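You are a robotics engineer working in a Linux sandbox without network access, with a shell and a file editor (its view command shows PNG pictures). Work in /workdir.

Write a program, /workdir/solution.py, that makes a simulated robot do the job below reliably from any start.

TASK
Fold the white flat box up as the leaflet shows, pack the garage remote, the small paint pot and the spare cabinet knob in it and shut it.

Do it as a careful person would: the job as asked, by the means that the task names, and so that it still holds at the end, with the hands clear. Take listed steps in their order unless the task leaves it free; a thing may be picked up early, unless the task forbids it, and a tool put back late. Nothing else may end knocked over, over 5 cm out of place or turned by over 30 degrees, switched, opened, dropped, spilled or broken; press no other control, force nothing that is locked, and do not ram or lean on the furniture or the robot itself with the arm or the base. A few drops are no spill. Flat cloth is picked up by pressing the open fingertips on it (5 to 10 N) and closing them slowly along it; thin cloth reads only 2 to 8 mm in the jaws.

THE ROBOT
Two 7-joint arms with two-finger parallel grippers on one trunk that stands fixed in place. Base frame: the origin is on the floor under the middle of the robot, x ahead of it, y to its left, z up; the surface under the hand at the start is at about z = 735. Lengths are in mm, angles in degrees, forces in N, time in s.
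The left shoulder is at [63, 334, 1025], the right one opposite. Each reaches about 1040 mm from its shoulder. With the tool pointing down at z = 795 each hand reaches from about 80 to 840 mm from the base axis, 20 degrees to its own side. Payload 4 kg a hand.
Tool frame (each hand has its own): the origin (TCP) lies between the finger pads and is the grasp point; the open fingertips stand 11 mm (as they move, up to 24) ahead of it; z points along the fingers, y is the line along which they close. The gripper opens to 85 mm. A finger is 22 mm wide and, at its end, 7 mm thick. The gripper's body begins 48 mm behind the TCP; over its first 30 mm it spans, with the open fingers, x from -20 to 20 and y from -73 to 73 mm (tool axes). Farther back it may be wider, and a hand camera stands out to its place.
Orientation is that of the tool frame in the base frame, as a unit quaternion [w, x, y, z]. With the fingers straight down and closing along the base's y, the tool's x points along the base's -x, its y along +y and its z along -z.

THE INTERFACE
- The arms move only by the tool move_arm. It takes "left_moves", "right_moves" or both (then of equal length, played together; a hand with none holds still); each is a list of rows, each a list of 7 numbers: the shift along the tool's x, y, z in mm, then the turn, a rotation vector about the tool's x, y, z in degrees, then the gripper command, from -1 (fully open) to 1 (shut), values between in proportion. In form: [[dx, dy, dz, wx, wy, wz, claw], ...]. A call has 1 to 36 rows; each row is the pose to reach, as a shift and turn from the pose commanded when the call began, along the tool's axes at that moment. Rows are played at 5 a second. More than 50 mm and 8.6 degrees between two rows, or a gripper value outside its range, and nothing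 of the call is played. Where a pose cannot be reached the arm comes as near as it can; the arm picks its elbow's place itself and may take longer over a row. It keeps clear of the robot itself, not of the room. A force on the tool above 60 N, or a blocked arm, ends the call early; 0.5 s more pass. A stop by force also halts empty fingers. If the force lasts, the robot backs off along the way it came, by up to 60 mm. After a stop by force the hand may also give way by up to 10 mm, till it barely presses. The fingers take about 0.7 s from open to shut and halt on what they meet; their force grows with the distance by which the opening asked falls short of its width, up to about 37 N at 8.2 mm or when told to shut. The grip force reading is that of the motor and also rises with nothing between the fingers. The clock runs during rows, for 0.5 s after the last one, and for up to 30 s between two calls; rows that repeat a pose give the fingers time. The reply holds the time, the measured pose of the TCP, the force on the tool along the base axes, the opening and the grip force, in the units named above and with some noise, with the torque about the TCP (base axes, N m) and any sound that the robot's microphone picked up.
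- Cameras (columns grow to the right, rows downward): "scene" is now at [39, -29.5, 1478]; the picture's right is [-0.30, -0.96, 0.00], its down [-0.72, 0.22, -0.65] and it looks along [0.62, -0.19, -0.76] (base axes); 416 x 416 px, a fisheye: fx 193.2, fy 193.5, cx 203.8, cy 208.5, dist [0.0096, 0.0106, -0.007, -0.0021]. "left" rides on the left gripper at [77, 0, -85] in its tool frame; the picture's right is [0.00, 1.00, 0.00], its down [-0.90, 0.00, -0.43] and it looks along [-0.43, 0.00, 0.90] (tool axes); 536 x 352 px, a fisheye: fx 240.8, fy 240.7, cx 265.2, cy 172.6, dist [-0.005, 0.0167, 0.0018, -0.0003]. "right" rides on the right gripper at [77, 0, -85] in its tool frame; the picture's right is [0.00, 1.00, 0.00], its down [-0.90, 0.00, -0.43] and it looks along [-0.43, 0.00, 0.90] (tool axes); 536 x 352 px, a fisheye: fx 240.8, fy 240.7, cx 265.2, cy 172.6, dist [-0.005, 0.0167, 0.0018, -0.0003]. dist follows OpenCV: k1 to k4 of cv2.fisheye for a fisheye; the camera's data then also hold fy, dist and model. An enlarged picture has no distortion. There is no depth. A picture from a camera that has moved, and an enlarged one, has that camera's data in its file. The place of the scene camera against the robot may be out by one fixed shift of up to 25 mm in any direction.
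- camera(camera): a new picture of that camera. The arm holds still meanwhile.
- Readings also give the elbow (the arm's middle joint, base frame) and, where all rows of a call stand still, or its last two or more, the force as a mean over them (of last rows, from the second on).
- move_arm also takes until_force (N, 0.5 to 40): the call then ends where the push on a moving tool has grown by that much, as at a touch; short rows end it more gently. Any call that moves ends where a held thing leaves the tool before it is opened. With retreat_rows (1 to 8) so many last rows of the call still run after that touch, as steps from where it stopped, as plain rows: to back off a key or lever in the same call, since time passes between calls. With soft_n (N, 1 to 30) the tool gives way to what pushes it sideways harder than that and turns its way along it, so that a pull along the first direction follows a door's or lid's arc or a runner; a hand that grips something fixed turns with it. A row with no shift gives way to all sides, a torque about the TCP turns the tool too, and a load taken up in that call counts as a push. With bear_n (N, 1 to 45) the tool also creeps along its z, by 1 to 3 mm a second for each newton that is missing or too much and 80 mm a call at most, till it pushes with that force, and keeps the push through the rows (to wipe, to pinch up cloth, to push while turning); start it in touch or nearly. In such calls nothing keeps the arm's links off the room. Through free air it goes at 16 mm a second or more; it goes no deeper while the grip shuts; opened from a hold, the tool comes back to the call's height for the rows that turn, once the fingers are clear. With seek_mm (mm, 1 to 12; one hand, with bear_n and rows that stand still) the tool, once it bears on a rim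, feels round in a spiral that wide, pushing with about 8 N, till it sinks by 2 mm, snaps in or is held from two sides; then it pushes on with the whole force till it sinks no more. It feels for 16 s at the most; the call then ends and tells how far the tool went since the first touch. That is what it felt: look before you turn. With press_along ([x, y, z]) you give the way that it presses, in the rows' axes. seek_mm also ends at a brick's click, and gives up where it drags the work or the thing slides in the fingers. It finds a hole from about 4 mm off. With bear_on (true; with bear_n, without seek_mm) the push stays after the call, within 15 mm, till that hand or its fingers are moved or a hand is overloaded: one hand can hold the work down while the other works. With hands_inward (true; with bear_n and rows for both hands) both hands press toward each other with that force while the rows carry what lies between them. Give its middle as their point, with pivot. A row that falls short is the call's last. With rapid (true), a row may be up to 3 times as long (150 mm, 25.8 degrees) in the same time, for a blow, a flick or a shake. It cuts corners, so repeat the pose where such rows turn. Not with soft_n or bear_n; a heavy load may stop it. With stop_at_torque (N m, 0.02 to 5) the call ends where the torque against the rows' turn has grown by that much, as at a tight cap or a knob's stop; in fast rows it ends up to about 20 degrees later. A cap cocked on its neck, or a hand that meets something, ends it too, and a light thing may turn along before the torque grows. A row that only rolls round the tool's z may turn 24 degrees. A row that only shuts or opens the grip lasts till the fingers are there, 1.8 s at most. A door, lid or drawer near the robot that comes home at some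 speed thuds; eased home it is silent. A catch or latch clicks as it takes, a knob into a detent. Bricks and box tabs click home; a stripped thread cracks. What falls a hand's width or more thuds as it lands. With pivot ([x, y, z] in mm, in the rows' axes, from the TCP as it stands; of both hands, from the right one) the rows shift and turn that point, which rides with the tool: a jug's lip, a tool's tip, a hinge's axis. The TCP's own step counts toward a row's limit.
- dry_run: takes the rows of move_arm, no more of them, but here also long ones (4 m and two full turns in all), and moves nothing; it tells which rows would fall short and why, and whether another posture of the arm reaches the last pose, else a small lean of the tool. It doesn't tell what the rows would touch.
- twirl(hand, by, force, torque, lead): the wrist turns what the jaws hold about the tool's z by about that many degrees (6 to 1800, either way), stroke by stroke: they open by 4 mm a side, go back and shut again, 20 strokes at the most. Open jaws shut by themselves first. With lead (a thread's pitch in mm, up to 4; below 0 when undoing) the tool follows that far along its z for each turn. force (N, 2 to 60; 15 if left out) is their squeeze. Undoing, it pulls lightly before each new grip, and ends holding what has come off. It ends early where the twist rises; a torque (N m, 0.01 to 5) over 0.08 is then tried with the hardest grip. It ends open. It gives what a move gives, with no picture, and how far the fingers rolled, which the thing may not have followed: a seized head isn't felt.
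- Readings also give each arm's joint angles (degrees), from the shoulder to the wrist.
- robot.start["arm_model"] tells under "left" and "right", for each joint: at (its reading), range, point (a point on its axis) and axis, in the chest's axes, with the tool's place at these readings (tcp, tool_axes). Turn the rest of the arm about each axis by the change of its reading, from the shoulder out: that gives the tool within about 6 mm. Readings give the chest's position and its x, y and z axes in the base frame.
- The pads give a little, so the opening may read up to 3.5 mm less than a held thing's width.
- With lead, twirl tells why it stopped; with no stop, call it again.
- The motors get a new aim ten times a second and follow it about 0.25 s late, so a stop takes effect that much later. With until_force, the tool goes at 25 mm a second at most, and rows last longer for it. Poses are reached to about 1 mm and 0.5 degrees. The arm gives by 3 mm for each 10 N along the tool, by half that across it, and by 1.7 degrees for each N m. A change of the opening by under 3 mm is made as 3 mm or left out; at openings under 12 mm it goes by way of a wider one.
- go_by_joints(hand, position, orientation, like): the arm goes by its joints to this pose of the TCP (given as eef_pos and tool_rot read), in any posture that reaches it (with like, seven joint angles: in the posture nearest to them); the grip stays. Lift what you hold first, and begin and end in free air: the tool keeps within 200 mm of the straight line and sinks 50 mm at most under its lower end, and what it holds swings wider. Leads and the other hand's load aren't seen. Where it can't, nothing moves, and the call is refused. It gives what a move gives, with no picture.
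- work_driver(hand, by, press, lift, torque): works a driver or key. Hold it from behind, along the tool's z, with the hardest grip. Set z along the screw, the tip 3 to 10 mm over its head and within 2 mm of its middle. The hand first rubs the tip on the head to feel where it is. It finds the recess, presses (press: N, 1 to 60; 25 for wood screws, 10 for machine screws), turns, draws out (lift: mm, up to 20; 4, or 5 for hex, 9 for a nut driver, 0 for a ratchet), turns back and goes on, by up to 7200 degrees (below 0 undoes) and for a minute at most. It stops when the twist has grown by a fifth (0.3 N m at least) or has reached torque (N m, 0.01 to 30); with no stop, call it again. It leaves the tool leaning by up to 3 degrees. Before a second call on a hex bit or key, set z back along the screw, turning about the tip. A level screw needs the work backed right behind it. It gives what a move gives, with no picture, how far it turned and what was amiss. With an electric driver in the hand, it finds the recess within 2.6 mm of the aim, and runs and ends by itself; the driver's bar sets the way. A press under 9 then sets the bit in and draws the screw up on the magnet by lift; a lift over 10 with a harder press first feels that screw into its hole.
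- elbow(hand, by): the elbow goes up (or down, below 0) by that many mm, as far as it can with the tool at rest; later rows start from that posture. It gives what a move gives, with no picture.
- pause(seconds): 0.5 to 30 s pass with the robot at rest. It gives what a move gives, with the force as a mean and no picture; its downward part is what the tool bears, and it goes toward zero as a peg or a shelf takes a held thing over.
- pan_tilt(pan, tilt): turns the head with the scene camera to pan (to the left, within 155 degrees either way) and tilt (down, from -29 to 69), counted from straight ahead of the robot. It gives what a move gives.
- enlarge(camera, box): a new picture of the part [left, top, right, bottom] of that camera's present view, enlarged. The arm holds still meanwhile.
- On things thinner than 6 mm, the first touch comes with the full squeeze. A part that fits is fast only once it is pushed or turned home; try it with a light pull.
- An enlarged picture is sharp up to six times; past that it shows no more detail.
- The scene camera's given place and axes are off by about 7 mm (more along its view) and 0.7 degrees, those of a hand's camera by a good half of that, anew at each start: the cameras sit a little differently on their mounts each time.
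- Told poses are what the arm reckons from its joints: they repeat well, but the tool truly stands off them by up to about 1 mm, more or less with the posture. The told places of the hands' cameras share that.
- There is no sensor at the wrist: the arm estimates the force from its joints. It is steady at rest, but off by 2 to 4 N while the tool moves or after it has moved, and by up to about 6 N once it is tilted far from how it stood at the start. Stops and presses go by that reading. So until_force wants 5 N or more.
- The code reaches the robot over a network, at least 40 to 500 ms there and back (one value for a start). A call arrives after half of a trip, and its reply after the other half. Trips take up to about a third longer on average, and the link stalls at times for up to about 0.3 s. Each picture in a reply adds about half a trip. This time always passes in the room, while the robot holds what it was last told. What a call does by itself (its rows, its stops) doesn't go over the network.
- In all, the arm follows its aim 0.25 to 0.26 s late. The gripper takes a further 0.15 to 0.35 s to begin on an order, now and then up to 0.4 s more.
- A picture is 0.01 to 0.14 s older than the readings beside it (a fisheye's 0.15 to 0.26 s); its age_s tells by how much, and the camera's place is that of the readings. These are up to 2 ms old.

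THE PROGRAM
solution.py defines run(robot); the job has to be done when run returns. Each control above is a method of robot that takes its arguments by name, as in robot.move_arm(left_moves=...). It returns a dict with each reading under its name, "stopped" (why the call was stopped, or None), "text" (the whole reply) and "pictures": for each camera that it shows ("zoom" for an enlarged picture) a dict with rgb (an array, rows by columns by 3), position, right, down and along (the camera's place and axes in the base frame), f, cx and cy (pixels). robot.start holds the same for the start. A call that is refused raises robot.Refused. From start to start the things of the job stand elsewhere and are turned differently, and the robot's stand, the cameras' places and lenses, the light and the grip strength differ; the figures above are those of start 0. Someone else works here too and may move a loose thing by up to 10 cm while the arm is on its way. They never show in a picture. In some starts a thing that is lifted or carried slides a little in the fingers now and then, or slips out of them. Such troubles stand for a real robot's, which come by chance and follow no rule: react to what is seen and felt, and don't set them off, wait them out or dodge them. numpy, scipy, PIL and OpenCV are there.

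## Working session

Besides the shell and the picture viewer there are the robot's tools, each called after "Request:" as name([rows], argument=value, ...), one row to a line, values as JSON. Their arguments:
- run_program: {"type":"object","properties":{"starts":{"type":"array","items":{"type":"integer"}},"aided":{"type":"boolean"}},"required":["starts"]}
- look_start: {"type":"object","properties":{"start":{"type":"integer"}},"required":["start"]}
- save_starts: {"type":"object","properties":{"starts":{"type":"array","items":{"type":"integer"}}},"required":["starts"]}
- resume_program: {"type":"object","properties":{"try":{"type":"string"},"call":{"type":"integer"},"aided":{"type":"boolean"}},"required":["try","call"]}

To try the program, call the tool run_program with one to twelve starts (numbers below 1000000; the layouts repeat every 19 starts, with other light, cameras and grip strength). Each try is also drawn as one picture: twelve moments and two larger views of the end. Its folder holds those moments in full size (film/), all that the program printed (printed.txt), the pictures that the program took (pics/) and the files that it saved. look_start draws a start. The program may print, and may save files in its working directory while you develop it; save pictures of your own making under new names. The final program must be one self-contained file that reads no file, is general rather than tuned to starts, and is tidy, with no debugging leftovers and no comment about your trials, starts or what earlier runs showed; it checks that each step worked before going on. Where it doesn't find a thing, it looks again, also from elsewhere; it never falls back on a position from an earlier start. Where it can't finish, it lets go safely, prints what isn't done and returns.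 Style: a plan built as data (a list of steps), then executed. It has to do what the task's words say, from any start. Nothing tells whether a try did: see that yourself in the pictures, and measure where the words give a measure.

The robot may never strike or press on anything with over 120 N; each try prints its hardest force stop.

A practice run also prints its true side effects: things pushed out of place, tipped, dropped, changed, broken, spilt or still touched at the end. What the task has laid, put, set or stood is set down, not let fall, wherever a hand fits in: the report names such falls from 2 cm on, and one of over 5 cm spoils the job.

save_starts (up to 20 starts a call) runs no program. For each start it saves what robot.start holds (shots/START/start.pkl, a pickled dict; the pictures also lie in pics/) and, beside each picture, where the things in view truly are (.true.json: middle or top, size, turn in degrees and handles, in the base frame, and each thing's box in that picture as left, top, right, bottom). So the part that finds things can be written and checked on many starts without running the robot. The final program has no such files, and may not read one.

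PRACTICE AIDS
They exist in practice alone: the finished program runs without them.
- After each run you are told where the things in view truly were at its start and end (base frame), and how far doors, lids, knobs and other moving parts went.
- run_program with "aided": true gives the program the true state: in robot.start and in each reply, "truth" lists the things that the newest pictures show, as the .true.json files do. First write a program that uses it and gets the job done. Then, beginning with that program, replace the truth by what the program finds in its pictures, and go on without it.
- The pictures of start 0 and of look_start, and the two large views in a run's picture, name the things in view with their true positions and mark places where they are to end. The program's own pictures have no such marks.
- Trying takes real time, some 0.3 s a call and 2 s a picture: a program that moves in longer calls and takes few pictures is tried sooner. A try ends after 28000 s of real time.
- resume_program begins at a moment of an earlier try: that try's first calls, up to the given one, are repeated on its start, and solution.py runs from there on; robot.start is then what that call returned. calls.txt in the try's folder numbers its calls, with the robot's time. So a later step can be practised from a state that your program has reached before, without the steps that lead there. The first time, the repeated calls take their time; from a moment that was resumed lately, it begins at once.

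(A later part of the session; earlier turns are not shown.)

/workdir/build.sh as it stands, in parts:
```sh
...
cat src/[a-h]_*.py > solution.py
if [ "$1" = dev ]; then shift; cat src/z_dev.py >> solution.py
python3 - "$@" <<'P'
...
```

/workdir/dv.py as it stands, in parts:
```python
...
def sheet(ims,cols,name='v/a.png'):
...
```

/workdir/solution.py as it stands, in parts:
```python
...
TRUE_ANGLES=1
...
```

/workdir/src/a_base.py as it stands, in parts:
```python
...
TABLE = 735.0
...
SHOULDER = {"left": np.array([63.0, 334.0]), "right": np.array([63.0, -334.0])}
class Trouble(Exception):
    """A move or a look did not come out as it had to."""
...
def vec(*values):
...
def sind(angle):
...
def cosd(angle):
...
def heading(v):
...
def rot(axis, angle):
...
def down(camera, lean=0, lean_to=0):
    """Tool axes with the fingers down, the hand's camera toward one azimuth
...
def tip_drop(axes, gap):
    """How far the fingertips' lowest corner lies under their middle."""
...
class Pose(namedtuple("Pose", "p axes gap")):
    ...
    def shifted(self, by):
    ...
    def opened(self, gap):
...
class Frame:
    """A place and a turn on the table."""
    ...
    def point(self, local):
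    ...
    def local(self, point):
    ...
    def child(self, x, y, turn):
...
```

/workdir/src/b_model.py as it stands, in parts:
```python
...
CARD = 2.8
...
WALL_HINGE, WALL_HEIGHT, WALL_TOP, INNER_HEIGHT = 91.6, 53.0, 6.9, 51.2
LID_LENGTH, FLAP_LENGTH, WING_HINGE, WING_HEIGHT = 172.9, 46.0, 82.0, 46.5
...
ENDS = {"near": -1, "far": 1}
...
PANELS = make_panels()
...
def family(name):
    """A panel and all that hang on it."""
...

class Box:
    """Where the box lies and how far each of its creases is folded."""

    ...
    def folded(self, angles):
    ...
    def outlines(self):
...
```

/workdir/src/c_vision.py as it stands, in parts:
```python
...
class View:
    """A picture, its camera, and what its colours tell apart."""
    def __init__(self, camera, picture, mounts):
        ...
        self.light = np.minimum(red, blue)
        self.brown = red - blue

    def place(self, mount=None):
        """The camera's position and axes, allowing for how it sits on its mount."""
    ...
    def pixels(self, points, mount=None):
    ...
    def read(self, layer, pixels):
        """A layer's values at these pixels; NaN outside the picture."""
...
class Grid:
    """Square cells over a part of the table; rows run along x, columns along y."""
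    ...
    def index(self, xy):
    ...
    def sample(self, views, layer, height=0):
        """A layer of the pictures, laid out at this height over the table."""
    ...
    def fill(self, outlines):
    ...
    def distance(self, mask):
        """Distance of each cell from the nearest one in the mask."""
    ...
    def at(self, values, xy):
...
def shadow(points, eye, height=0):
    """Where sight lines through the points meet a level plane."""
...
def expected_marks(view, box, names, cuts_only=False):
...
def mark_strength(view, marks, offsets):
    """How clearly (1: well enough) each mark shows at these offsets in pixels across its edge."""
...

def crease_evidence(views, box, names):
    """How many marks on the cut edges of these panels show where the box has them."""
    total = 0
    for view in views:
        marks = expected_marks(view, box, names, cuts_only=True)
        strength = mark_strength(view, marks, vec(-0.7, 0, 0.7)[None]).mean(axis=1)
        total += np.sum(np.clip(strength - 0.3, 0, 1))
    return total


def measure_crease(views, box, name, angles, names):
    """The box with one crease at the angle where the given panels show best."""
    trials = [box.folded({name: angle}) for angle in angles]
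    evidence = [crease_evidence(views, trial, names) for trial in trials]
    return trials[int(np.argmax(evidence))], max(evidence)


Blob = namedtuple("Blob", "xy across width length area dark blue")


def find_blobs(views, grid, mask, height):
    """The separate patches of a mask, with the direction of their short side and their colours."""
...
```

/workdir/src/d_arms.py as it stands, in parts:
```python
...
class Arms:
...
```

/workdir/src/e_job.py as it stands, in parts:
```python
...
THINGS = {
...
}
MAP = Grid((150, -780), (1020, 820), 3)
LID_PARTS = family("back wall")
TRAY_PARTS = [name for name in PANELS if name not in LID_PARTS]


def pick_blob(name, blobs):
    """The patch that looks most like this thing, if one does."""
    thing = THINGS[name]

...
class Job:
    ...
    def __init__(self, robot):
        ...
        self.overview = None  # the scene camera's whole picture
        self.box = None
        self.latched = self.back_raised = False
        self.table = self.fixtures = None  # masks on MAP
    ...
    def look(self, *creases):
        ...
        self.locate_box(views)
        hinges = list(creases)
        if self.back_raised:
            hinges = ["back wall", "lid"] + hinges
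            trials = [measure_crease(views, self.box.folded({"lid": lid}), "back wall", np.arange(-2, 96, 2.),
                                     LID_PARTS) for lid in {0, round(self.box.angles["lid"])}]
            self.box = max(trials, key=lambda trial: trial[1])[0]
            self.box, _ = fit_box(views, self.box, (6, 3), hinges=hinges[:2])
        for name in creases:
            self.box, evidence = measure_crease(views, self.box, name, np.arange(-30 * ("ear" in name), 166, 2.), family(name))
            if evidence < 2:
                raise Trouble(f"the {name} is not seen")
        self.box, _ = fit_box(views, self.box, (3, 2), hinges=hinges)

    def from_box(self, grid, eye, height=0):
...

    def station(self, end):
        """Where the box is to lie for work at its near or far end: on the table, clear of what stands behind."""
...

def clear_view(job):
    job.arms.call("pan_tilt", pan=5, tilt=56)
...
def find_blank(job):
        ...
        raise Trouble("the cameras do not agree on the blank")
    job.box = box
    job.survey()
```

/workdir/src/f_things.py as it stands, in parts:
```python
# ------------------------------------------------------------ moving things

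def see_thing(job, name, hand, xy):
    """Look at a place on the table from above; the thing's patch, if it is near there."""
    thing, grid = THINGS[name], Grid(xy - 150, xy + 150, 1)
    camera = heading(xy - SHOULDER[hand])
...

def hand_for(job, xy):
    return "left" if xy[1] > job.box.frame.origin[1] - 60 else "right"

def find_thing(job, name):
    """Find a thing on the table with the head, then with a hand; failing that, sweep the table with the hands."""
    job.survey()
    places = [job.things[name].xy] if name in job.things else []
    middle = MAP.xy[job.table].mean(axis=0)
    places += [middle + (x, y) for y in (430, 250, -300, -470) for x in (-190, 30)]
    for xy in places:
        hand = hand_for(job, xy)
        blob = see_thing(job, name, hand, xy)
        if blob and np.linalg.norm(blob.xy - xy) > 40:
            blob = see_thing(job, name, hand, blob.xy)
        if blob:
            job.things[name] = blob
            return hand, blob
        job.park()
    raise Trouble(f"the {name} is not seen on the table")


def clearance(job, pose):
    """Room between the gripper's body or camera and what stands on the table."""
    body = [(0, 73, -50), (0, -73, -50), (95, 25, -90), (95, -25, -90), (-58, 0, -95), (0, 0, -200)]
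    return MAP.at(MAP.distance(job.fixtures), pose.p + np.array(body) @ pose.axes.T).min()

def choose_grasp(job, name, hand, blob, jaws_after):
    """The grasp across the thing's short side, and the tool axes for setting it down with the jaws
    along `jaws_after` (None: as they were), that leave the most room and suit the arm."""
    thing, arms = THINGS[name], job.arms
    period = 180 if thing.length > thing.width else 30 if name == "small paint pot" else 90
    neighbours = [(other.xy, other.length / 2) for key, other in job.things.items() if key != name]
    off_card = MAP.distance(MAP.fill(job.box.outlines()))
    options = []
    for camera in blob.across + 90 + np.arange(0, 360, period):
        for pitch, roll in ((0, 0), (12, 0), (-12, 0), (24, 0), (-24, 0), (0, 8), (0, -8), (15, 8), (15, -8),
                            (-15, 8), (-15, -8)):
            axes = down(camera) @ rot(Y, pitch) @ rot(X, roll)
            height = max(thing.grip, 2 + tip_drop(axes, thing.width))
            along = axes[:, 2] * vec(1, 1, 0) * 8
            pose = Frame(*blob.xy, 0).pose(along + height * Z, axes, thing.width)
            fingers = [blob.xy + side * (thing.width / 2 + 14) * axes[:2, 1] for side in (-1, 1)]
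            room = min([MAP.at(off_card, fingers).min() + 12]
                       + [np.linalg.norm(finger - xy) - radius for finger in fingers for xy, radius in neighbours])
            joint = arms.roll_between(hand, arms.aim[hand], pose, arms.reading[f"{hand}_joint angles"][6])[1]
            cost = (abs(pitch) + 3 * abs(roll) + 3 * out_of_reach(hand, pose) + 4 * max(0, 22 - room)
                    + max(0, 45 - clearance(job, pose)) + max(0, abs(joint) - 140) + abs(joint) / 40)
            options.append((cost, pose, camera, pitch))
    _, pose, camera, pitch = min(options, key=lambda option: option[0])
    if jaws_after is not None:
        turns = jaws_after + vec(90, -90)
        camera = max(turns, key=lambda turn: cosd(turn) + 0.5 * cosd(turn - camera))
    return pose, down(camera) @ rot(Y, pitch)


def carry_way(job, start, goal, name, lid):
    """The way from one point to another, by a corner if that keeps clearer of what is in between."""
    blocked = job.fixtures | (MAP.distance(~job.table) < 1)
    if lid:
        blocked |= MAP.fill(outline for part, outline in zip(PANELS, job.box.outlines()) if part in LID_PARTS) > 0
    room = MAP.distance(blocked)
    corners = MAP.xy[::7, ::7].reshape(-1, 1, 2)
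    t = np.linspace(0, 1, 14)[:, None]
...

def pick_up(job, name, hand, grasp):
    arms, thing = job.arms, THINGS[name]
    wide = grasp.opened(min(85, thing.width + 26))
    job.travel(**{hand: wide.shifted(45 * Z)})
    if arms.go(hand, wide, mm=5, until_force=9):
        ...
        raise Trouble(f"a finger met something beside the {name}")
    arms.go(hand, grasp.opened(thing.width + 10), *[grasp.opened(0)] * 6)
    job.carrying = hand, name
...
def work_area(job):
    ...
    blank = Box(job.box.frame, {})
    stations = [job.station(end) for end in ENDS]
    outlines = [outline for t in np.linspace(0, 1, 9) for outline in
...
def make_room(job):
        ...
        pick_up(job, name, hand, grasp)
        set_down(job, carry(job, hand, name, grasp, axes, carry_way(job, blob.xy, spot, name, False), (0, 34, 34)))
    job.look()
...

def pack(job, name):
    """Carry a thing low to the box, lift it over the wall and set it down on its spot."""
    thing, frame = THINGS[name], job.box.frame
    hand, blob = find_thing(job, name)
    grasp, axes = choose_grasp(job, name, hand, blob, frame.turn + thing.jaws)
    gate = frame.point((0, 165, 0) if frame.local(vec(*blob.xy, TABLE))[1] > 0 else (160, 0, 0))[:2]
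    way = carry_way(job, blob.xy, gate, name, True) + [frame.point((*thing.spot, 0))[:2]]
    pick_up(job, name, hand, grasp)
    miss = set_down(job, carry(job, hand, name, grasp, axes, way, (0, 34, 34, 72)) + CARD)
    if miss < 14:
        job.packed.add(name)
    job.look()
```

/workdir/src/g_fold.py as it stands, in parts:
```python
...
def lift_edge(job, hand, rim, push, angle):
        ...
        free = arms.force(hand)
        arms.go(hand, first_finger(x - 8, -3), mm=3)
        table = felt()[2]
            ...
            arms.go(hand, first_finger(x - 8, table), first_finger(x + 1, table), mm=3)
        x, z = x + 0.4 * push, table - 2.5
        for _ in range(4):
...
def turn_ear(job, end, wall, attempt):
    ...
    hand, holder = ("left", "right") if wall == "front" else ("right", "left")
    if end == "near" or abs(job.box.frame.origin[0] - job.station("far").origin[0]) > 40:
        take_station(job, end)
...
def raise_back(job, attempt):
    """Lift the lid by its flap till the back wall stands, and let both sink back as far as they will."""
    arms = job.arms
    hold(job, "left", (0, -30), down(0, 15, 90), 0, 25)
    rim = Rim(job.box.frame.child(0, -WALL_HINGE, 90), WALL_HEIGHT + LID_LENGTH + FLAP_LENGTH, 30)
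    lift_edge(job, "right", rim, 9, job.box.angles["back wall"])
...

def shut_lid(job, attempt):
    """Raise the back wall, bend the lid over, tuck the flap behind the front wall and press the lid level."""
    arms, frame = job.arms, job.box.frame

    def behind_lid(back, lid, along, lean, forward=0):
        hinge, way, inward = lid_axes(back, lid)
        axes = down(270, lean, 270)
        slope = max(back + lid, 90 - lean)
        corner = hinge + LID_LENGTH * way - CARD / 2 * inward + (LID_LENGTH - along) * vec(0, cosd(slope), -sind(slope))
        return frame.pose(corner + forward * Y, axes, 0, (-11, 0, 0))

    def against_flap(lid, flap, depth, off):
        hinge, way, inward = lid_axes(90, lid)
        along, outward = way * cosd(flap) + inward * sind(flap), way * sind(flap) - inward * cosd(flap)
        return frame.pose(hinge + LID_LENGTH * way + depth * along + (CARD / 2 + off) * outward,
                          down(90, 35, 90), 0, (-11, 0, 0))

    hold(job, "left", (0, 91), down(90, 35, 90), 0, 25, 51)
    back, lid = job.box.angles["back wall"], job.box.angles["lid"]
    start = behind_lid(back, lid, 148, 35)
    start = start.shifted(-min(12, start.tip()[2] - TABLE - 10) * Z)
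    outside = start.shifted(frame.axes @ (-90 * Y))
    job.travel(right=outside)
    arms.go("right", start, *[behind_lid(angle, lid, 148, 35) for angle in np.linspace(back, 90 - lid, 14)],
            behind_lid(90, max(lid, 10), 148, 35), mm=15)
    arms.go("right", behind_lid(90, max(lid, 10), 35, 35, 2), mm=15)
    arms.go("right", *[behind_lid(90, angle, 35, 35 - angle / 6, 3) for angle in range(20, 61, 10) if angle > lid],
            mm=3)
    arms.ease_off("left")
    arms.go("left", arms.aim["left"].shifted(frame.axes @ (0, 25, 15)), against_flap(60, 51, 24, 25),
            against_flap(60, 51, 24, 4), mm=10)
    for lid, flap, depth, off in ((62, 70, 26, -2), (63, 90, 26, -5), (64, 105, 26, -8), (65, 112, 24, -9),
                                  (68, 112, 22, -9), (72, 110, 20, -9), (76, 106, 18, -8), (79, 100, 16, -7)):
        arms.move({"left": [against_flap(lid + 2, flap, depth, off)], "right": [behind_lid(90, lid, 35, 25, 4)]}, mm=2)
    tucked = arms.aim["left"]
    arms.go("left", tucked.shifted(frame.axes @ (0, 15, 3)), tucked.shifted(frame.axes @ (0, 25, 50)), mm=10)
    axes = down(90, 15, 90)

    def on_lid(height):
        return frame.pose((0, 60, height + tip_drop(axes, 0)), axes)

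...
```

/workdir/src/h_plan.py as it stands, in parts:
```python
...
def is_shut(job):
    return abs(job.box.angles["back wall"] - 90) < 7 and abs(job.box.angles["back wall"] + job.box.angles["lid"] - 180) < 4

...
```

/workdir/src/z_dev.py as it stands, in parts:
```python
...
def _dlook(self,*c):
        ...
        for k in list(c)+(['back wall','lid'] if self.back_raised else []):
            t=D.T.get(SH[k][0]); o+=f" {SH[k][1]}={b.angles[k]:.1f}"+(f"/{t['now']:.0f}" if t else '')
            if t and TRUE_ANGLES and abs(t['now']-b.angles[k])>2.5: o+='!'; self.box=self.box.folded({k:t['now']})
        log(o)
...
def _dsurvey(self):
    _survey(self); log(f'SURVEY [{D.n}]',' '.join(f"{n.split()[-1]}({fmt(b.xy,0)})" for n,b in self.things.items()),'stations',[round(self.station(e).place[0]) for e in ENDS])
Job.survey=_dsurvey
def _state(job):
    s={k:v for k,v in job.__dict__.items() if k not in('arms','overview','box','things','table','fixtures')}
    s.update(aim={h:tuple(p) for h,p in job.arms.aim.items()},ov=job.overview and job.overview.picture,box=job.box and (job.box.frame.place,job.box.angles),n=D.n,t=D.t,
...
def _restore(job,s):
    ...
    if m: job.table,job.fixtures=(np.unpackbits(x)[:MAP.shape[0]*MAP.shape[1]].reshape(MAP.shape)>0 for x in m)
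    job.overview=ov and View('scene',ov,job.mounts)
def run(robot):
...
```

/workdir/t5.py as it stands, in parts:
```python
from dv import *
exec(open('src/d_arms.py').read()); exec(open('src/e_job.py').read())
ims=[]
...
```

View /workdir/v/a.png

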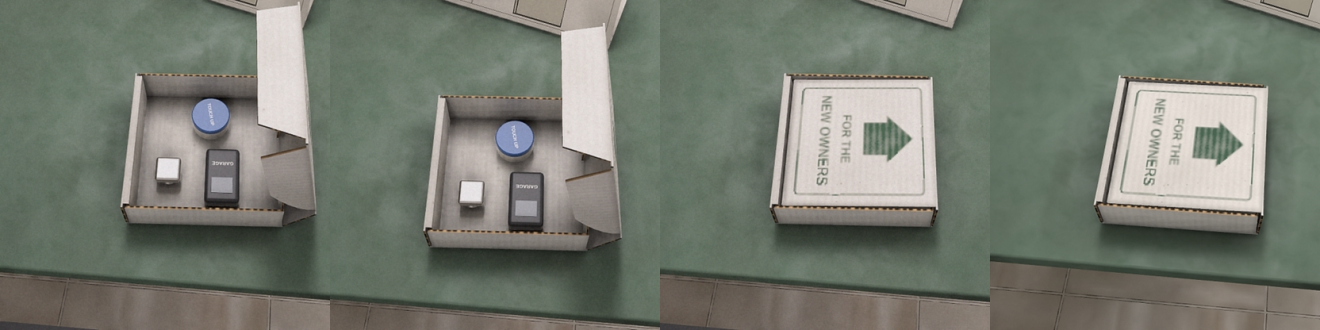

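```bash
cd /workdir
sed -n '/^STEP 3/,/Ns=/p' runs/038_start6/log.txt | grep "lift_edge\|hold.press" | cut -c1-140; python3 - <<'E'
s=open('src/c_vision.py').read()
s=s.replace('''Blob = namedtuple(''','''def measure_lid(views, box, unknown):
    """The box with its back wall and lid at the angles whose silhouette, then whose edges, fit best.
    `unknown` tells for points on the table whether something else may hide it there."""
    centre, eye = box.frame.origin[:2], views[0].place()[0]
    grid = Grid(centre - (250, 450), centre + (400, 250), 3)
    votes = np.sign(np.nan_to_num(grid.sample(views, "foreign") - 0.5))
    votes[(votes > 0) & unknown(grid.xy)] = 0

    def cover(trial):
        return np.sum(votes * grid.fill(shadow(outline, eye) for outline in trial.outlines()))

    trials = [max((box.folded({"back wall": back, "lid": lid}) for lid in range(-4, 172 - back, 3) if lid < 90),
                  key=cover) for back in range(2, 95, 6)]
    trials = sorted(trials, key=cover)[-5:] + [box.folded(SHUT)]
    trials = [fit_box(views, trial, (9, 5, 2), hinges=("back wall", "lid"))[0] for trial in trials]
    return max(trials, key=lambda trial: cover(trial) / 12 + crease_evidence(views, trial, LID_PARTS))


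Blob = namedtuple(''')
open('src/c_vision.py','w').write(s)
s=open('src/b_model.py').read()
s=s.replace('''class Box:
''','''LID_PARTS = family("back wall")
TRAY_PARTS = [name for name in PANELS if name not in LID_PARTS]
SHUT = {"back wall": 88, "lid": 93, "flap": 88, "near wing": 90, "far wing": 90}


class Box:
''')
open('src/b_model.py','w').write(s)
s=open('src/e_job.py').read()
s=s.replace('''LID_PARTS = family("back wall")
TRAY_PARTS = [name for name in PANELS if name not in LID_PARTS]
''','')
a=s.index('        hinges = list(creases)'); b=s.index('        for name in creases:')
s=s[:a]+'''        if self.back_raised:
            hidden = (self.fixtures | ~self.table).astype(np.float32)
            self.box = measure_lid(views, self.box, lambda xy: MAP.at(hidden, xy) > 0)
'''+s[b:]
s=s.replace("        self.box, _ = fit_box(views, self.box, (3, 2), hinges=hinges)\n","        if creases:\n            self.box, _ = fit_box(views, self.box, (3, 2), hinges=creases)\n")
open('src/e_job.py','w').write(s)
E
cat > t7.py <<'E'
from dv import *
import re
from multiprocessing import Pool
MAP = Grid((150, -780), (1020, 820), 3)
def one(a):
    d,n,tb,tl,place=a
    ps=[pickle.load(open(f'{d}/views/{k:04d}.pkl','rb')) for k in (n-1,n)]
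    vs=[View(p['camera'],p['picture'],p['mounts']) for p in ps]
    st=pickle.load(open(f'{d}/state11.pkl','rb'))[1]
    table,fix=(np.unpackbits(x)[:MAP.shape[0]*MAP.shape[1]].reshape(MAP.shape)>0 for x in st['masks'])
    ang=dict(ps[0]['box'][1])
    if ang['flap']>80: ang['flap']=57
    box=Box(Frame(*place),ang); hid=(fix|~table).astype(np.float32); t=time.time()
    b=measure_lid(vs,box,lambda xy:MAP.at(hid,xy)>0)
    return f"{d[-7:]} {n} {b.angles['back wall']:.0f}/{tb} {b.angles['lid']:.0f}/{tl} d{np.abs(b.frame.place-place).max():.1f} t{time.time()-t:.0f}",max(abs(b.angles['back wall']-tb),abs(b.angles['lid']-tl))
jobs=[]
for d in sorted(glob.glob(f'runs/{sys.argv[1]}*')):
    seen=set()
    for l in open(d+'/log.txt'):
        m=re.match(r'LOOK \[(\d+)\] at\(([^)]*)\).*BW=[-\d.]+/(-?\d+)!? Lid=[-\d.]+/(-?\d+)',l)
        if m and (m[3],m[4]) not in seen and not re.search('[NF]w=|Fl=',l): seen.add((m[3],m[4])); jobs.append((d,int(m[1]),int(m[3]),int(m[4]),np.array(eval(m[2]))))
with Pool(4) as P: r=P.map(one,jobs)
print(len(r),'|'.join(s for s,e in r if e>2.5 or int(s.split()[2].split('/')[1])>40))
E
nproc; time python3 t7.py 038
```

```text
  [61] hold.press R(-0.1,-48.8,12.1) g40 F(0,1,-0)
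  [62] hold.press R(0.3,-49.0,8.3) g40 F(1,1,5)
  [63] hold.press R(0.3,-48.9,8.1) g41 F(-1,-3,30)
  [64] hold.press R(-0.6,-48.9,8.1) g42 F(2,1,33)
  [65] hold.press R(-0.8,-48.9,8.0) g42 F(4,1,34)
  [67] overfold.lift_edge L(-157.9,-23.9,5.3) g46 F(-0,-1,2)
  [68] overfold.lift_edge L(-158.0,-23.3,-2.2) g46 F(-1,0,1)
  [69] overfold.lift_edge L(-147.8,-24.5,3.1) g46 F(-4,-0,3)
  [70] overfold.lift_edge L(-147.7,-24.7,2.7) g47 F(-9,1,9)
  [71] overfold.lift_edge L(-147.5,-24.8,2.5) g48 F(-17,2,20)
  [72] overfold.lift_edge L(-141.4,-24.9,4.6) g46 F(-0,0,-0) ## stopped in row 4 (left hand): the held thing left the tool; the commanded po
  [73] overfold.lift_edge L(-144.6,-19.6,6.6) g46 F(-0,1,-1) R(-2.0,-48.6,7.7) g42 F(-1,-1,40)
  [74] overfold.lift_edge L(-131.5,-21.0,19.4) g46 F(0,1,-1)
2
25 _start1 476 88/88 94/94 d0.1 t8|start10 302 18/20 17/14 d0.1 t8|start10 509 50/66 51/49 d0.0 t9|start10 541 88/88 96/94 d0.0 t9|start11 489 50/66 51/49 d0.0 t8|start11 522 71/89 99/93 d0.1 t9|_start6 464 49/67 51/55 d0.0 t9|_start6 497 88/89 95/93 d0.1 t7|_start8 249 21/22 15/12 d0.0 t7
real	0m49.911s
user	1m36.494s
sys	0m0.462s
```

```bash
cd /workdir; cat > t8.py <<'E'
from dv import *
d,n='runs/038_start11',489
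ps=[pickle.load(open(f'{d}/views/{k:04d}.pkl','rb')) for k in (n-1,n)]
vs=[View(p['camera'],p['picture'],p['mounts']) for p in ps]
print([os.path.basename(f) for f in sorted(glob.glob(d+'/views/04[89]*'))], ps[0]['box'][1]['flap'], {k:v.get('now') for k,v in ps[1]['T'].items() if 'lid' in k or 'back wall' in k})
ims=[]
for a in ({'back wall':66,'lid':49,'flap':75},{'back wall':50,'lid':51,'flap':57}):
    b=Box(Frame(375.5,53,3.1),{**ps[0]['box'][1],**a})
    im=vs[1].picture['rgb'].copy()
    for o in b.outlines(): cv2.polylines(im,[vs[1].pixels(o).round().astype(np.int32)],True,(255,0,0),1)
    ims.append(im)
sheet(ims,2)
E
python3 t8.py
```

```text
['0483.pkl', '0484.pkl', '0485.pkl', '0486.pkl', '0487.pkl', '0488.pkl', '0489.pkl'] 90 {'left lid wing': 89.5, 'lid': 49.0, 'back wall': 66.5, 'lid flap': 74.8, 'right lid wing': 89.2}
```

View /workdir/v/a.png

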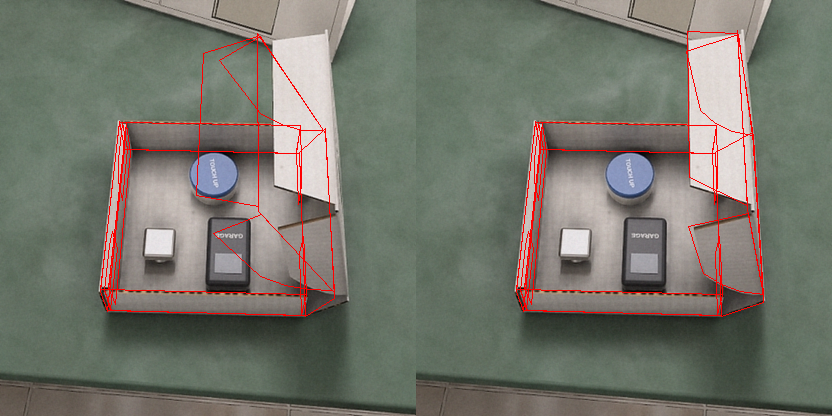

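```bash
cd /workdir; python3 - <<'E'
s=open('src/c_vision.py').read()
s=s.replace('''def crease_evidence(views, box, names):
    """How many marks on the cut edges of these panels show where the box has them."""
    total = 0
    for view in views:
        marks = expected_marks(view, box, names, cuts_only=True)
        strength = mark_strength(view, marks, vec(-0.7, 0, 0.7)[None]).mean(axis=1)
        total += np.sum(np.clip(strength - 0.3, 0, 1))
    return total
''','''def evidence(views, box, names, cuts_only):
    """For each mark on these panels, how well (0 to 1) it shows where the box has it."""
    strengths = [mark_strength(view, expected_marks(view, box, names, cuts_only), vec(-0.7, 0, 0.7)[None])
                 for view in views]
    return np.clip(np.concatenate(strengths).mean(axis=1) - 0.3, 0, 1)
''')
s=s.replace('''def measure_crease(views, box, name, angles, names):
    """The box with one crease at the angle where the given panels show best."""
    trials = [box.folded({name: angle}) for angle in angles]
    evidence = [crease_evidence(views, trial, names) for trial in trials]
    return trials[int(np.argmax(evidence))], max(evidence)
''','''def measure_crease(views, box, name):
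    """The box with one crease at the angle where the cut edges beyond it show best."""
    trials = [box.folded({name: angle}) for angle in range(-30 * ("ear" in name), 166, 2)]
    scores = [evidence(views, trial, family(name), True).sum() for trial in trials]
    if max(scores) < 2:
        raise Trouble(f"the {name} is not seen")
    return trials[int(np.argmax(scores))]
''')
s=s.replace("cover(trial) / 12 + crease_evidence(views, trial, LID_PARTS))","cover(trial) / 6 + np.sum(evidence(views, trial, PANELS, False) - 0.3))")
open('src/c_vision.py','w').write(s)
s=open('src/e_job.py').read()
a=s.index('            self.box, evidence = measure_crease'); b=s.index('        if creases:\n')
s=s[:a]+'            self.box = measure_crease(views, self.box, name)\n'+s[b:]
open('src/e_job.py','w').write(s)

s=open('src/g_fold.py').read()
a=s.index('        arms.go(hand, first_finger(x - 8, -3), mm=3)'); b=s.index('        x, z = x + 0.4 * push')
s=s[:a]+'''        for outside in (4, 10):
            arms.go(hand, first_finger(x - outside, 5), first_finger(x - outside, -3), mm=3)
            table = max(felt()[2], 0.3)  # where the panel overhangs the table, nothing is felt
            if table < 1.7:
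                break
'''+s[b:]
a=s.index('def shut_lid(')
s=s[:a]+'''def shut_lid(job, attempt):
    """Raise the back wall, bend the lid over, tuck the flap behind the front wall and press the lid home."""
    arms, frame = job.arms, job.box.frame

    def behind_lid(back, lid, along, lean, push=0):
        hinge, way, inward = lid_axes(back, lid)
        axes = down(270, lean, 270)
        return frame.pose(hinge + along * way - (CARD / 2 + 11 * abs(axes[:, 0] @ inward) - push) * inward, axes)

    def against_flap(lid, flap, depth, off):
        hinge, way, inward = lid_axes(90, lid)
        along, outward = way * cosd(flap) + inward * sind(flap), way * sind(flap) - inward * cosd(flap)
        return frame.pose(hinge + LID_LENGTH * way + depth * along + (CARD / 2 + off) * outward,
                          down(90, 35, 90), 0, (-11, 0, 0))

    def bend_lid(lid, push):
        """How much harder the right hand has to push for the lid to be at this angle."""
        short = frame.local(arms.pose("right").p) - frame.local(behind_lid(90, lid, 30, 25).p)
        return float(np.clip(push - short @ lid_axes(90, lid)[2], 0, 10))

    hold(job, "left", (0, 80), down(90, 42, 90), 0, 22, WALL_HEIGHT + CARD)
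    back, lid = job.box.angles["back wall"], job.box.angles["lid"]
    start = behind_lid(back, lid, 148, 35, -12)
    job.travel(right=start.shifted(frame.axes @ (-90 * Y * (back + lid < 100))))
    arms.go("right", start, *[behind_lid(angle, lid, 148, 35) for angle in np.linspace(back, max(back, 90 - lid), 14)],
            behind_lid(max(back, 90 - lid), lid, 32, 35), mm=15)
    arms.go("right", *[behind_lid(90, angle, 30, 35 - angle / 6, 2) for angle in range(20, 61, 10)
                       if angle >= min(lid, 60)], mm=3)
    arms.wait(60)  # the back wall's spring has to slacken, or it would push the tray away
    arms.ease_off("left")
    arms.go("left", arms.aim["left"].shifted(frame.axes @ (0, 30, 15)), against_flap(60, 51, 24, 25),
            against_flap(60, 51, 24, 4), mm=10)
    push = 2
    for lid, flap, depth, off in ((62, 70, 26, -2), (63, 90, 26, -5), (64, 105, 26, -8), (65, 112, 24, -9),
                                  (68, 112, 22, -9), (72, 110, 20, -9), (76, 106, 18, -8), (79, 100, 16, -7)):
        arms.move({"left": [against_flap(lid + 2, flap, depth, off)], "right": [behind_lid(90, lid, 30, 25, push)]}, mm=2)
        push = bend_lid(lid, push)
    for lid in (83, 86, 86):
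        arms.go("right", behind_lid(90, lid, 30, 25, push), mm=2)
        push = bend_lid(lid, push)
    tucked = arms.aim["left"]
    arms.go("left", tucked.shifted(frame.axes @ (0, 15, 3)), tucked.shifted(frame.axes @ (0, 25, 50)), mm=10)
    axes = down(90, 15, 90)

    def on_lid(height):
        return frame.pose((0, 60, height + tip_drop(axes, 0)), axes)

    if not arms.go("left", on_lid(115), mm=15, until_force=7):
        arms.move({"left": [on_lid(58)], "right": [behind_lid(90, 90, 30, 25, 4)]}, mm=3)
        arms.go("left", on_lid(53), mm=2, until_force=8)
        arms.wait(30)
    arms.go("right", arms.aim["right"].shifted(frame.axes @ (0, -10, 100)), mm=8)
    arms.go("left", arms.aim["left"].shifted(frame.axes @ (0, 20, 70)), mm=4)
    job.park()
    arms.wait(15)
    job.look()
'''
open('src/g_fold.py','w').write(s)
s=open('src/z_dev.py').read()
s=s.replace("if t and TRUE_ANGLES and","if t and SH[k][0] in D.fresh and TRUE_ANGLES and")
s=s.replace("""(f"/{t['now']:.0f}" if t else '')""","""(f"/{t['now']:.0f}"+('' if SH[k][0] in D.fresh else '?') if t else '')""")
open('src/z_dev.py','w').write(s)
E
python3 t7.py 038; sed -n '/^STEP 3/,/Ns=8/p' runs/038_start6/log.txt | grep "lift_edge" | tail -6 | cut -c1-100; grep -h "pick_up.rise\|carry" runs/038_start0/log.txt | head -5 | cut -c1-150;  grep -h "pick_up.rise\|carry" runs/038_start8/log.txt | head -5 | cut -c1-150
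```

```text
25 _start1 476 88/88 94/94 d0.1 t9|start10 302 18/20 17/14 d0.1 t9|start10 509 50/66 49/49 d0.1 t11|start10 541 88/88 96/94 d0.0 t9|start11 489 50/66 49/49 d0.2 t10|start11 522 89/89 87/93 d0.1 t11|_start6 464 49/67 50/55 d0.1 t11|_start6 497 88/89 95/93 d0.1 t10|_start8 249 21/22 15/12 d0.0 t10
  [100] overfold.lift_edge L(-161.8,-22.0,-1.8) g46 F(0,-0,1)
  [101] overfold.lift_edge L(-153.4,-22.9,1.6) g46 F(-1,1,1)
  [102] overfold.lift_edge L(-153.1,-22.7,0.1) g46 F(-7,0,4)
  [103] overfold.lift_edge L(-152.6,-23.3,-0.1) g46 F(-16,0,7)
  [104] overfold.lift_edge L(-149.9,-20.6,5.9) g46 F(-11,-3,-1) Ns=10
  [105] overfold.lift_edge L(-134.9,-21.7,22.5) g46 F(-12,2,1) Ns=39
  [48] pick_up.rise R(-41.5,-454.0,17.9) g0 F(0,1,0)
  [63] pick_up.rise R(29.5,-416.4,19.6) g48 F(1,-1,-1) pot(517,-288,759 y23 t0)
  [64] make_room.carry R(82.4,-426.4,41.9) g48 F(0,2,1) pot(570,-298,781 y23 t0)
  [65] make_room.carry R(113.0,-429.7,41.7) g48 F(-1,1,-2) pot(601,-301,781 y23 t0)
  [399] pick_up.rise L(158.7,323.4,14.9) g42 F(0,1,-1) remote(587,392,756 y-97 t0)
  [345] pick_up.rise L(53.4,438.6,15.6) g42 F(-1,-1,-2) remote(495,519,756 y-176 t0)
  [346] pack.carry L(35.6,345.0,35.2) g1 F(-0,-1,-0) remote(492,483,743 y178 t0) ## stopped in row 6 (left hand): the held thing left the tool; the co
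  [347] pack.carry L(22.6,272.6,34.8) g0 F(-1,0,0) R(-65.4,-540.6,303.7) g46 F(-2,-0,-0)
  [362] pick_up.rise L(50.0,403.0,14.8) g42 F(-2,-1,-2) remote(491,484,755 y178 t0)
  [363] pack.carry L(45.5,378.8,36.2) g42 F(-1,0,-0) remote(487,459,777 y173 t0)
```

```bash
cd /workdir; python3 - <<'E'
s=open('src/c_vision.py').read()
s=s.replace('''        self.brown = red - blue
''','''        self.brown = red - blue
        self.contrast = cv2.morphologyEx(soft, cv2.MORPH_GRADIENT, np.ones((3, 3))).max(axis=2)
''')
s=s.replace('''    trials = sorted(trials, key=cover)[-5:] + [box.folded(SHUT)]
    trials = [fit_box(views, trial, (9, 5, 2), hinges=("back wall", "lid"))[0] for trial in trials]
    return max(trials, key''','''    trials = [fit_box(views, trial, (9, 5, 2), hinges=("back wall", "lid"))[0]
              for trial in sorted(trials, key=cover)[-5:]]
    return max(trials + [box.folded(SHUT)], key''')
s=s.replace('''def find_blobs(''','''def off_the_card(view, grid, height):
    """The cells that sharp outlines set off from the plain card around them."""
    plain = (grid.sample([view], "contrast", height) < 0.13).astype(np.uint8)
    _, labels, stats, _ = cv2.connectedComponentsWithStats(plain, connectivity=4)
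    card = (plain > 0) & (stats[:, cv2.CC_STAT_AREA][labels] * grid.cell ** 2 > 2500)
    return grid.distance(grid.distance(card) > 10) < 9


def find_blobs(''')
open('src/c_vision.py','w').write(s)

s=open('src/g_fold.py').read()
a=s.index('def shut_lid(')
s=s[:a]+'''def behind_lid(frame, back, lid, along, lean, push=0):
    """The right hand's shut fingers on the lid's outer face, this far from its hinge."""
    hinge, way, inward = lid_axes(back, lid)
    axes = down(270, lean, 270)
    return frame.pose(hinge + along * way - (CARD / 2 + 11 * abs(axes[:, 0] @ inward) - push) * inward, axes)


def lid_swing(job):
    return job.box.angles["back wall"] + job.box.angles["lid"]


def bend_lid_over(job):
    """With the tray held, stand the back wall up and bend the lid till the flap hangs over the front wall."""
    arms, frame = job.arms, job.box.frame
    hold(job, "left", (0, 80), down(90, 42, 90), 0, 22, WALL_HEIGHT + CARD)
    back, lid = job.box.angles["back wall"], job.box.angles["lid"]
    upright = max(back, 90 - lid)
    start = behind_lid(frame, back, lid, 148, 35, -12)
    job.travel(right=start.shifted(frame.axes @ (-90 * Y * (lid_swing(job) < 110))))
    arms.go("right", start, *[behind_lid(frame, angle, lid, 148, 35) for angle in np.linspace(back, upright, 14)],
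            behind_lid(frame, upright, lid, 32, 35), mm=15)
    arms.go("right", *[behind_lid(frame, 90, angle, 30, 35 - angle / 6, 2) for angle in range(20, 61, 10)
                       if angle >= min(lid, 60)], mm=3)
    arms.wait(60)  # the back wall's spring has to slacken, or it would push the tray away
    arms.ease_off("left")
    arms.go("left", arms.aim["left"].shifted(frame.axes @ (0, 30, 15)), mm=10)


def tuck_flap(job):
    """Push the flap in with one hand while the other lowers it behind the front wall."""
    arms, frame, push = job.arms, job.box.frame, 2

    def against_flap(lid, flap, depth, off):
        hinge, way, inward = lid_axes(90, lid)
        along, outward = way * cosd(flap) + inward * sind(flap), way * sind(flap) - inward * cosd(flap)
        return frame.pose(hinge + LID_LENGTH * way + depth * along + (CARD / 2 + off) * outward,
                          down(90, 35, 90), 0, (-11, 0, 0))

    arms.go("left", against_flap(60, 51, 24, 25), against_flap(60, 51, 24, 4), mm=10)
    for lid, *flap in ((62, 70, 26, -2), (63, 90, 26, -5), (64, 105, 26, -8), (65, 112, 24, -9), (68, 112, 22, -9),
                       (72, 110, 20, -9), (76, 106, 18, -8), (79, 100, 16, -7), (83,), (86,), (86,)):
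        arms.move({"left": [against_flap(lid + 2, *flap) if flap else arms.aim["left"]],
                   "right": [behind_lid(frame, 90, lid, 30, 25, push)]}, mm=2)
        short = (behind_lid(frame, 90, lid, 30, 25).p - arms.pose("right").p) @ frame.axes @ lid_axes(90, lid)[2]
        push = np.clip(push + short, 0, 10)
    tucked = arms.aim["left"]
    arms.go("left", tucked.shifted(frame.axes @ (0, 15, 3)), tucked.shifted(frame.axes @ (0, 25, 60)), mm=10)


def shut_lid(job, attempt):
    """Bring the lid down with its flap inside, and press it home till its creases have settled."""
    arms, frame, axes = job.arms, job.box.frame, down(90, 15, 90)

    def on_lid(height):
        return frame.pose((0, 60, height + tip_drop(axes, 0)), axes)

    if lid_swing(job) < 163:
        bend_lid_over(job)
        tuck_flap(job)
    else:
        job.travel(left=on_lid(115), right=behind_lid(frame, 90, 80, 30, 25, -10))
    if not arms.go("left", on_lid(115), mm=15, until_force=7):
        arms.move({"left": [on_lid(60)], "right": [behind_lid(frame, 90, 90, 30, 25, 4)]}, mm=3)
        arms.go("left", on_lid(53), mm=2, until_force=8)
        arms.wait(30)
    arms.go("right", arms.aim["right"].shifted(frame.axes @ (0, -10, 100)), mm=8)
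    arms.go("left", arms.aim["left"].shifted(frame.axes @ (0, 20, 70)), mm=4)
    job.park()
    arms.wait(15)
    job.look()
'''
open('src/g_fold.py','w').write(s)

s=open('src/h_plan.py').read()
s=s.replace('''abs(job.box.angles["back wall"] + job.box.angles["lid"] - 180) < 4''','''lid_swing(job) > 176''')
open('src/h_plan.py','w').write(s)

s=open('src/e_job.py').read()
a=s.index('    def station(self, end):'); b=s.index('def clear_view')
s=s[:a]+'''    def choose_stations(self):
        """Where the box is to lie for work at its near and far ends: on the table, clear of what stands behind."""
        x, y = MAP.xy[..., 0], MAP.xy[..., 1]
        band = (y > -290) & (y < 230)
        edge = x[self.table & band].min() + 12
        behind = x[self.fixtures & band & (x > edge + 250)].min(initial=1000)
        self.stations = {"near": Frame(max(edge + 100, 440), 70, 0),
                         "far": Frame(max(edge + 100, min(440, behind - 225)), 70, 0)}


'''+s[b:]
s=s.replace("        self.box = None\n","        self.box = self.stations = None\n")
s=s.replace("    job.box = box\n    job.survey()\n","    job.box = box\n    job.survey()\n    job.choose_stations()\n")
open('src/e_job.py','w').write(s)
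for f in ('src/f_things.py','src/g_fold.py'):
    s=open(f).read()
    s=s.replace("[job.station(end) for end in ENDS]","list(job.stations.values())").replace("job.station(end)","job.stations[end]").replace('job.station("far")','job.stations["far"]')
    open(f,'w').write(s)
s=open('src/z_dev.py').read()
s=s.replace(""",'stations',[round(self.station(e).place[0]) for e in ENDS])""",")")
s=s.replace("('arms','overview','box','things','table','fixtures')}","('arms','overview','box','things','table','fixtures','stations')}\n    s['stations']=job.stations and {k:v.place for k,v in job.stations.items()}")
s=s.replace("    job.overview=ov and","    job.stations={k:Frame(*v) for k,v in s['stations'].items()} if s.get('stations') else None\n    if m and not job.stations: job.choose_stations()\n    job.overview=ov and")
open('src/z_dev.py','w').write(s)

s=open('src/f_things.py').read()
a=s.index('def see_thing('); b=s.index('def hand_for(')
s=s[:a]+'''def see_thing(job, name, hand, xy, on_card):
    """Look from above at a place on the table or on the card; the thing's patch, if it is near there."""
    thing, grid = THINGS[name], Grid(xy - 150, xy + 150, 1)
    over = Frame(*xy, heading(xy - SHOULDER[hand])).pose((-35, 0, 120), down(0), 85)
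    if clearance(job, over) < 10:
        over = over.shifted(170 * Z)
    job.arms.travel({hand: within_reach(hand, over)}, max(job.headroom(), over.p[2] - TABLE))
    view = job.hand_view(hand)
    mask = grid.sample([view], "foreign", thing.middle) > 0.5
    if on_card:
        mask &= off_the_card(view, grid, thing.middle)
        for other in job.packed:
            mask &= grid.distance(grid.fill([footprint(job, other)])) > 5
        if job.latched:
            mask &= grid.fill([job.box.frame.point([(x, y, 0) for x in (-84, 84) for y in (-86, 81)])]) > 0
    else:
        mask &= job.from_box(grid, view.place()[0], thing.middle) > 4
    return pick_blob(name, find_blobs([view], grid, mask, thing.middle))


def footprint(job, name):
    """The corners of a thing's place in the box."""
    thing = THINGS[name]
    spot = job.box.frame.child(*thing.spot, thing.jaws)
    return spot.point([(x * thing.width / 2, y * thing.length / 2, 0) for x in (-1, 1) for y in (-1, 1)])


'''+s[b:]
a=s.index('def find_thing('); b=s.index('def clearance(')
s=s[:a]+'''def find_thing(job, name):
    """Find a thing on the table with the head, then with a hand.  Failing that, look for it
    on the card, where it may have slipped, and sweep the table with the hands."""
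    job.survey()
    middle = MAP.xy[job.table].mean(axis=0)
    places = [(job.things[name].xy, False)] if name in job.things else []
    places += [(job.box.frame.point((0, y, 0))[:2], True) for y in ((0,) if job.latched else (0, 140, -240))]
    places += [(middle + (x, y), False) for y in (430, 250, -300, -470) for x in (-190, 30)]
    for xy, on_card in places:
        hand = hand_for(job, xy)
        blob = see_thing(job, name, hand, xy, on_card)
        if blob and np.linalg.norm(blob.xy - xy) > 40:
            blob = see_thing(job, name, hand, blob.xy, on_card)
        if blob:
            job.things[name] = blob
            return hand, blob
        job.park()
    raise Trouble(f"the {name} is not seen")


'''+s[b:]
a=s.index('def choose_grasp('); b=s.index('def carry_way(')
s=s[:a]+'''def choose_grasp(job, name, hand, blob, jaws_after):
    """The grasp that leaves the most room and suits the arm, and the tool axes for setting the thing down
    with its short side along `jaws_after` (None: as it was)."""
    thing, arms = THINGS[name], job.arms
    outlines = job.box.outlines()
    off_card = MAP.distance(MAP.fill(outlines))
    off_obstacles = MAP.distance(MAP.fill([outline for outline in outlines if outline[:, 2].max() > TABLE + 10]
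                                          + [footprint(job, other) for other in job.packed]))
    neighbours = [(other.xy, other.length / 2) for key, other in job.things.items() if key != name]
    options = []
    for turn in range(0, 360, 30 if name == "small paint pot" else 90):
        span = thing.length if turn % 180 else thing.width
        for pitch, roll in LEANS:
            axes = down(blob.across + 90 + turn) @ rot(Y, pitch) @ rot(X, roll)
            fingers = [blob.xy + side * (span / 2 + 14) * axes[:2, 1] for side in (-1, 1)]
            floor = CARD * (MAP.at(off_card, fingers).min() < 14)
            height = max(thing.grip, floor + 2 + tip_drop(axes, span))
            pose = Frame(*blob.xy, 0).pose(axes[:, 2] * vec(8, 8, 0) + height * Z, axes, span)
            room = min([MAP.at(off_obstacles, fingers).min()]
                       + [np.linalg.norm(finger - xy) - radius for finger in fingers for xy, radius in neighbours])
            joint = arms.roll_between(hand, arms.aim[hand], pose, arms.reading[f"{hand}_joint angles"][6])[1]
            cost = (abs(pitch) + 3 * abs(roll) + 3 * out_of_reach(hand, pose) + 4 * max(0, 22 - room) + 3 * floor
                    + max(0, 45 - clearance(job, pose)) + max(0, abs(joint) - 140) + abs(joint) / 40
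                    + 2 * (span - thing.width))
            options.append((cost, pose, blob.across + 90 + turn, pitch))
    _, pose, camera, pitch = min(options, key=lambda option: option[0])
    if jaws_after is not None:
        turns = jaws_after + vec(90, -90) + 90 * (pose.gap > thing.width)
        camera = max(turns, key=lambda turn: cosd(turn) + 0.5 * cosd(turn - camera))
    return pose, down(camera) @ rot(Y, pitch)


'''+s[b:]
s=s.replace('''# ------------------------------------------------------------ moving things
''','''# ------------------------------------------------------------ moving things

LEANS = [(0, 0), (12, 0), (-12, 0), (24, 0), (-24, 0)] + [(pitch, roll) for pitch in (0, 15, -15) for roll in (8, -8)]

''')
s=s.replace('''    arms, thing = job.arms, THINGS[name]
    wide = grasp.opened(min(85, thing.width + 26))
    job.travel(**{hand: wide.shifted(45 * Z)})''','''    arms = job.arms
    wide = grasp.opened(min(85, grasp.gap + (14 if in_tray(job, grasp.p) else 26)))
    job.travel(**{hand: wide.shifted(60 * Z)})''')
s=s.replace("arms.go(hand, grasp.opened(thing.width + 10), ","arms.go(hand, grasp.opened(grasp.gap + 10), ")
s=s.replace('''def pick_up(''','''def in_tray(job, point):
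    return job.latched and np.abs(job.box.frame.local(vec(*point[:2], TABLE))).max() < 85


def pick_up(''')
a=s.index('def pack(')
s=s[:a]+'''def pack(job, name):
    """Carry a thing low to the box, lift it over the wall and set it down on its spot."""
    thing, frame = THINGS[name], job.box.frame
    hand, blob = find_thing(job, name)
    grasp, axes = choose_grasp(job, name, hand, blob, frame.turn + thing.jaws)
    spot = frame.point((*thing.spot, 0))[:2]
    if in_tray(job, blob.xy):
        way, heights = [blob.xy, spot], (0, 34)
    else:
        gate = frame.point((0, 165, 0) if frame.local(vec(*blob.xy, TABLE))[1] > 0 else (160, 0, 0))[:2]
        way, heights = carry_way(job, blob.xy, gate, name, True) + [spot], (0, 34, 34, 72)
    pick_up(job, name, hand, grasp)
    if set_down(job, carry(job, hand, name, grasp, axes, way, heights) + CARD) < 14:
        job.packed.add(name)
    job.look()
'''
s=s.replace("carry_way(job, blob.xy, gate, name, True)","carry_way(job, blob.xy, gate)").replace("carry_way(job, blob.xy, spot, name, False)","carry_way(job, blob.xy, spot)")
s=s.replace("def carry_way(job, start, goal, name, lid):","def carry_way(job, start, goal):")
s=s.replace('''    blocked = job.fixtures | (MAP.distance(~job.table) < 1)
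    if lid:
        blocked |= MAP.fill(outline for part, outline in zip(PANELS, job.box.outlines()) if part in LID_PARTS) > 0
    room = MAP.distance(blocked)
''','''    room = MAP.distance(job.fixtures | ~job.table | (standing(job) > 0))
''')
s=s.replace('''    outlines = job.box.outlines()
    off_card = MAP.distance(MAP.fill(outlines))
    off_obstacles = MAP.distance(MAP.fill([outline for outline in outlines if outline[:, 2].max() > TABLE + 10]
                                          + [footprint(job, other) for other in job.packed]))
''','''    off_card = MAP.distance(MAP.fill(job.box.outlines()))
    off_obstacles = MAP.distance(standing(job) | MAP.fill(footprint(job, other) for other in job.packed))
''')
s=s.replace('''def clearance(''','''def standing(job):
    """Where raised panels are, as a mask on MAP."""
    return MAP.fill(outline for outline in job.box.outlines() if outline[:, 2].max() > TABLE + 10)


def clearance(''')
open('src/f_things.py','w').write(s)
E
cat > t9.py <<'E'
from dv import *
ims=[]
for d,n in (('038_start11',450),('038_start0',448),('038_start1',442),('038_start8',411)):
    n=max(int(f[-8:-4]) for f in glob.glob(f'runs/{d}/views/*') if int(f[-8:-4])<=n)
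    p=pickle.load(open(f'runs/{d}/views/{n:04d}.pkl','rb')); v=View(p['camera'],p['picture'],p['mounts'])
    xy=np.array(p['box'][0][:2]); g=Grid(xy-120,xy+120,1); m=off_the_card(v,g,20)
    L=np.clip(np.nan_to_num(g.sample([v],'light',20))*110,0,255).astype(np.uint8); im=np.dstack([L,L,L]); im[np.nan_to_num(g.sample([v],'contrast',20))>.13,2]=255; im[m,0]=255
    ims.append(im)
sheet(ims,4)
E
python3 t9.py
```

```text
(no output)
```

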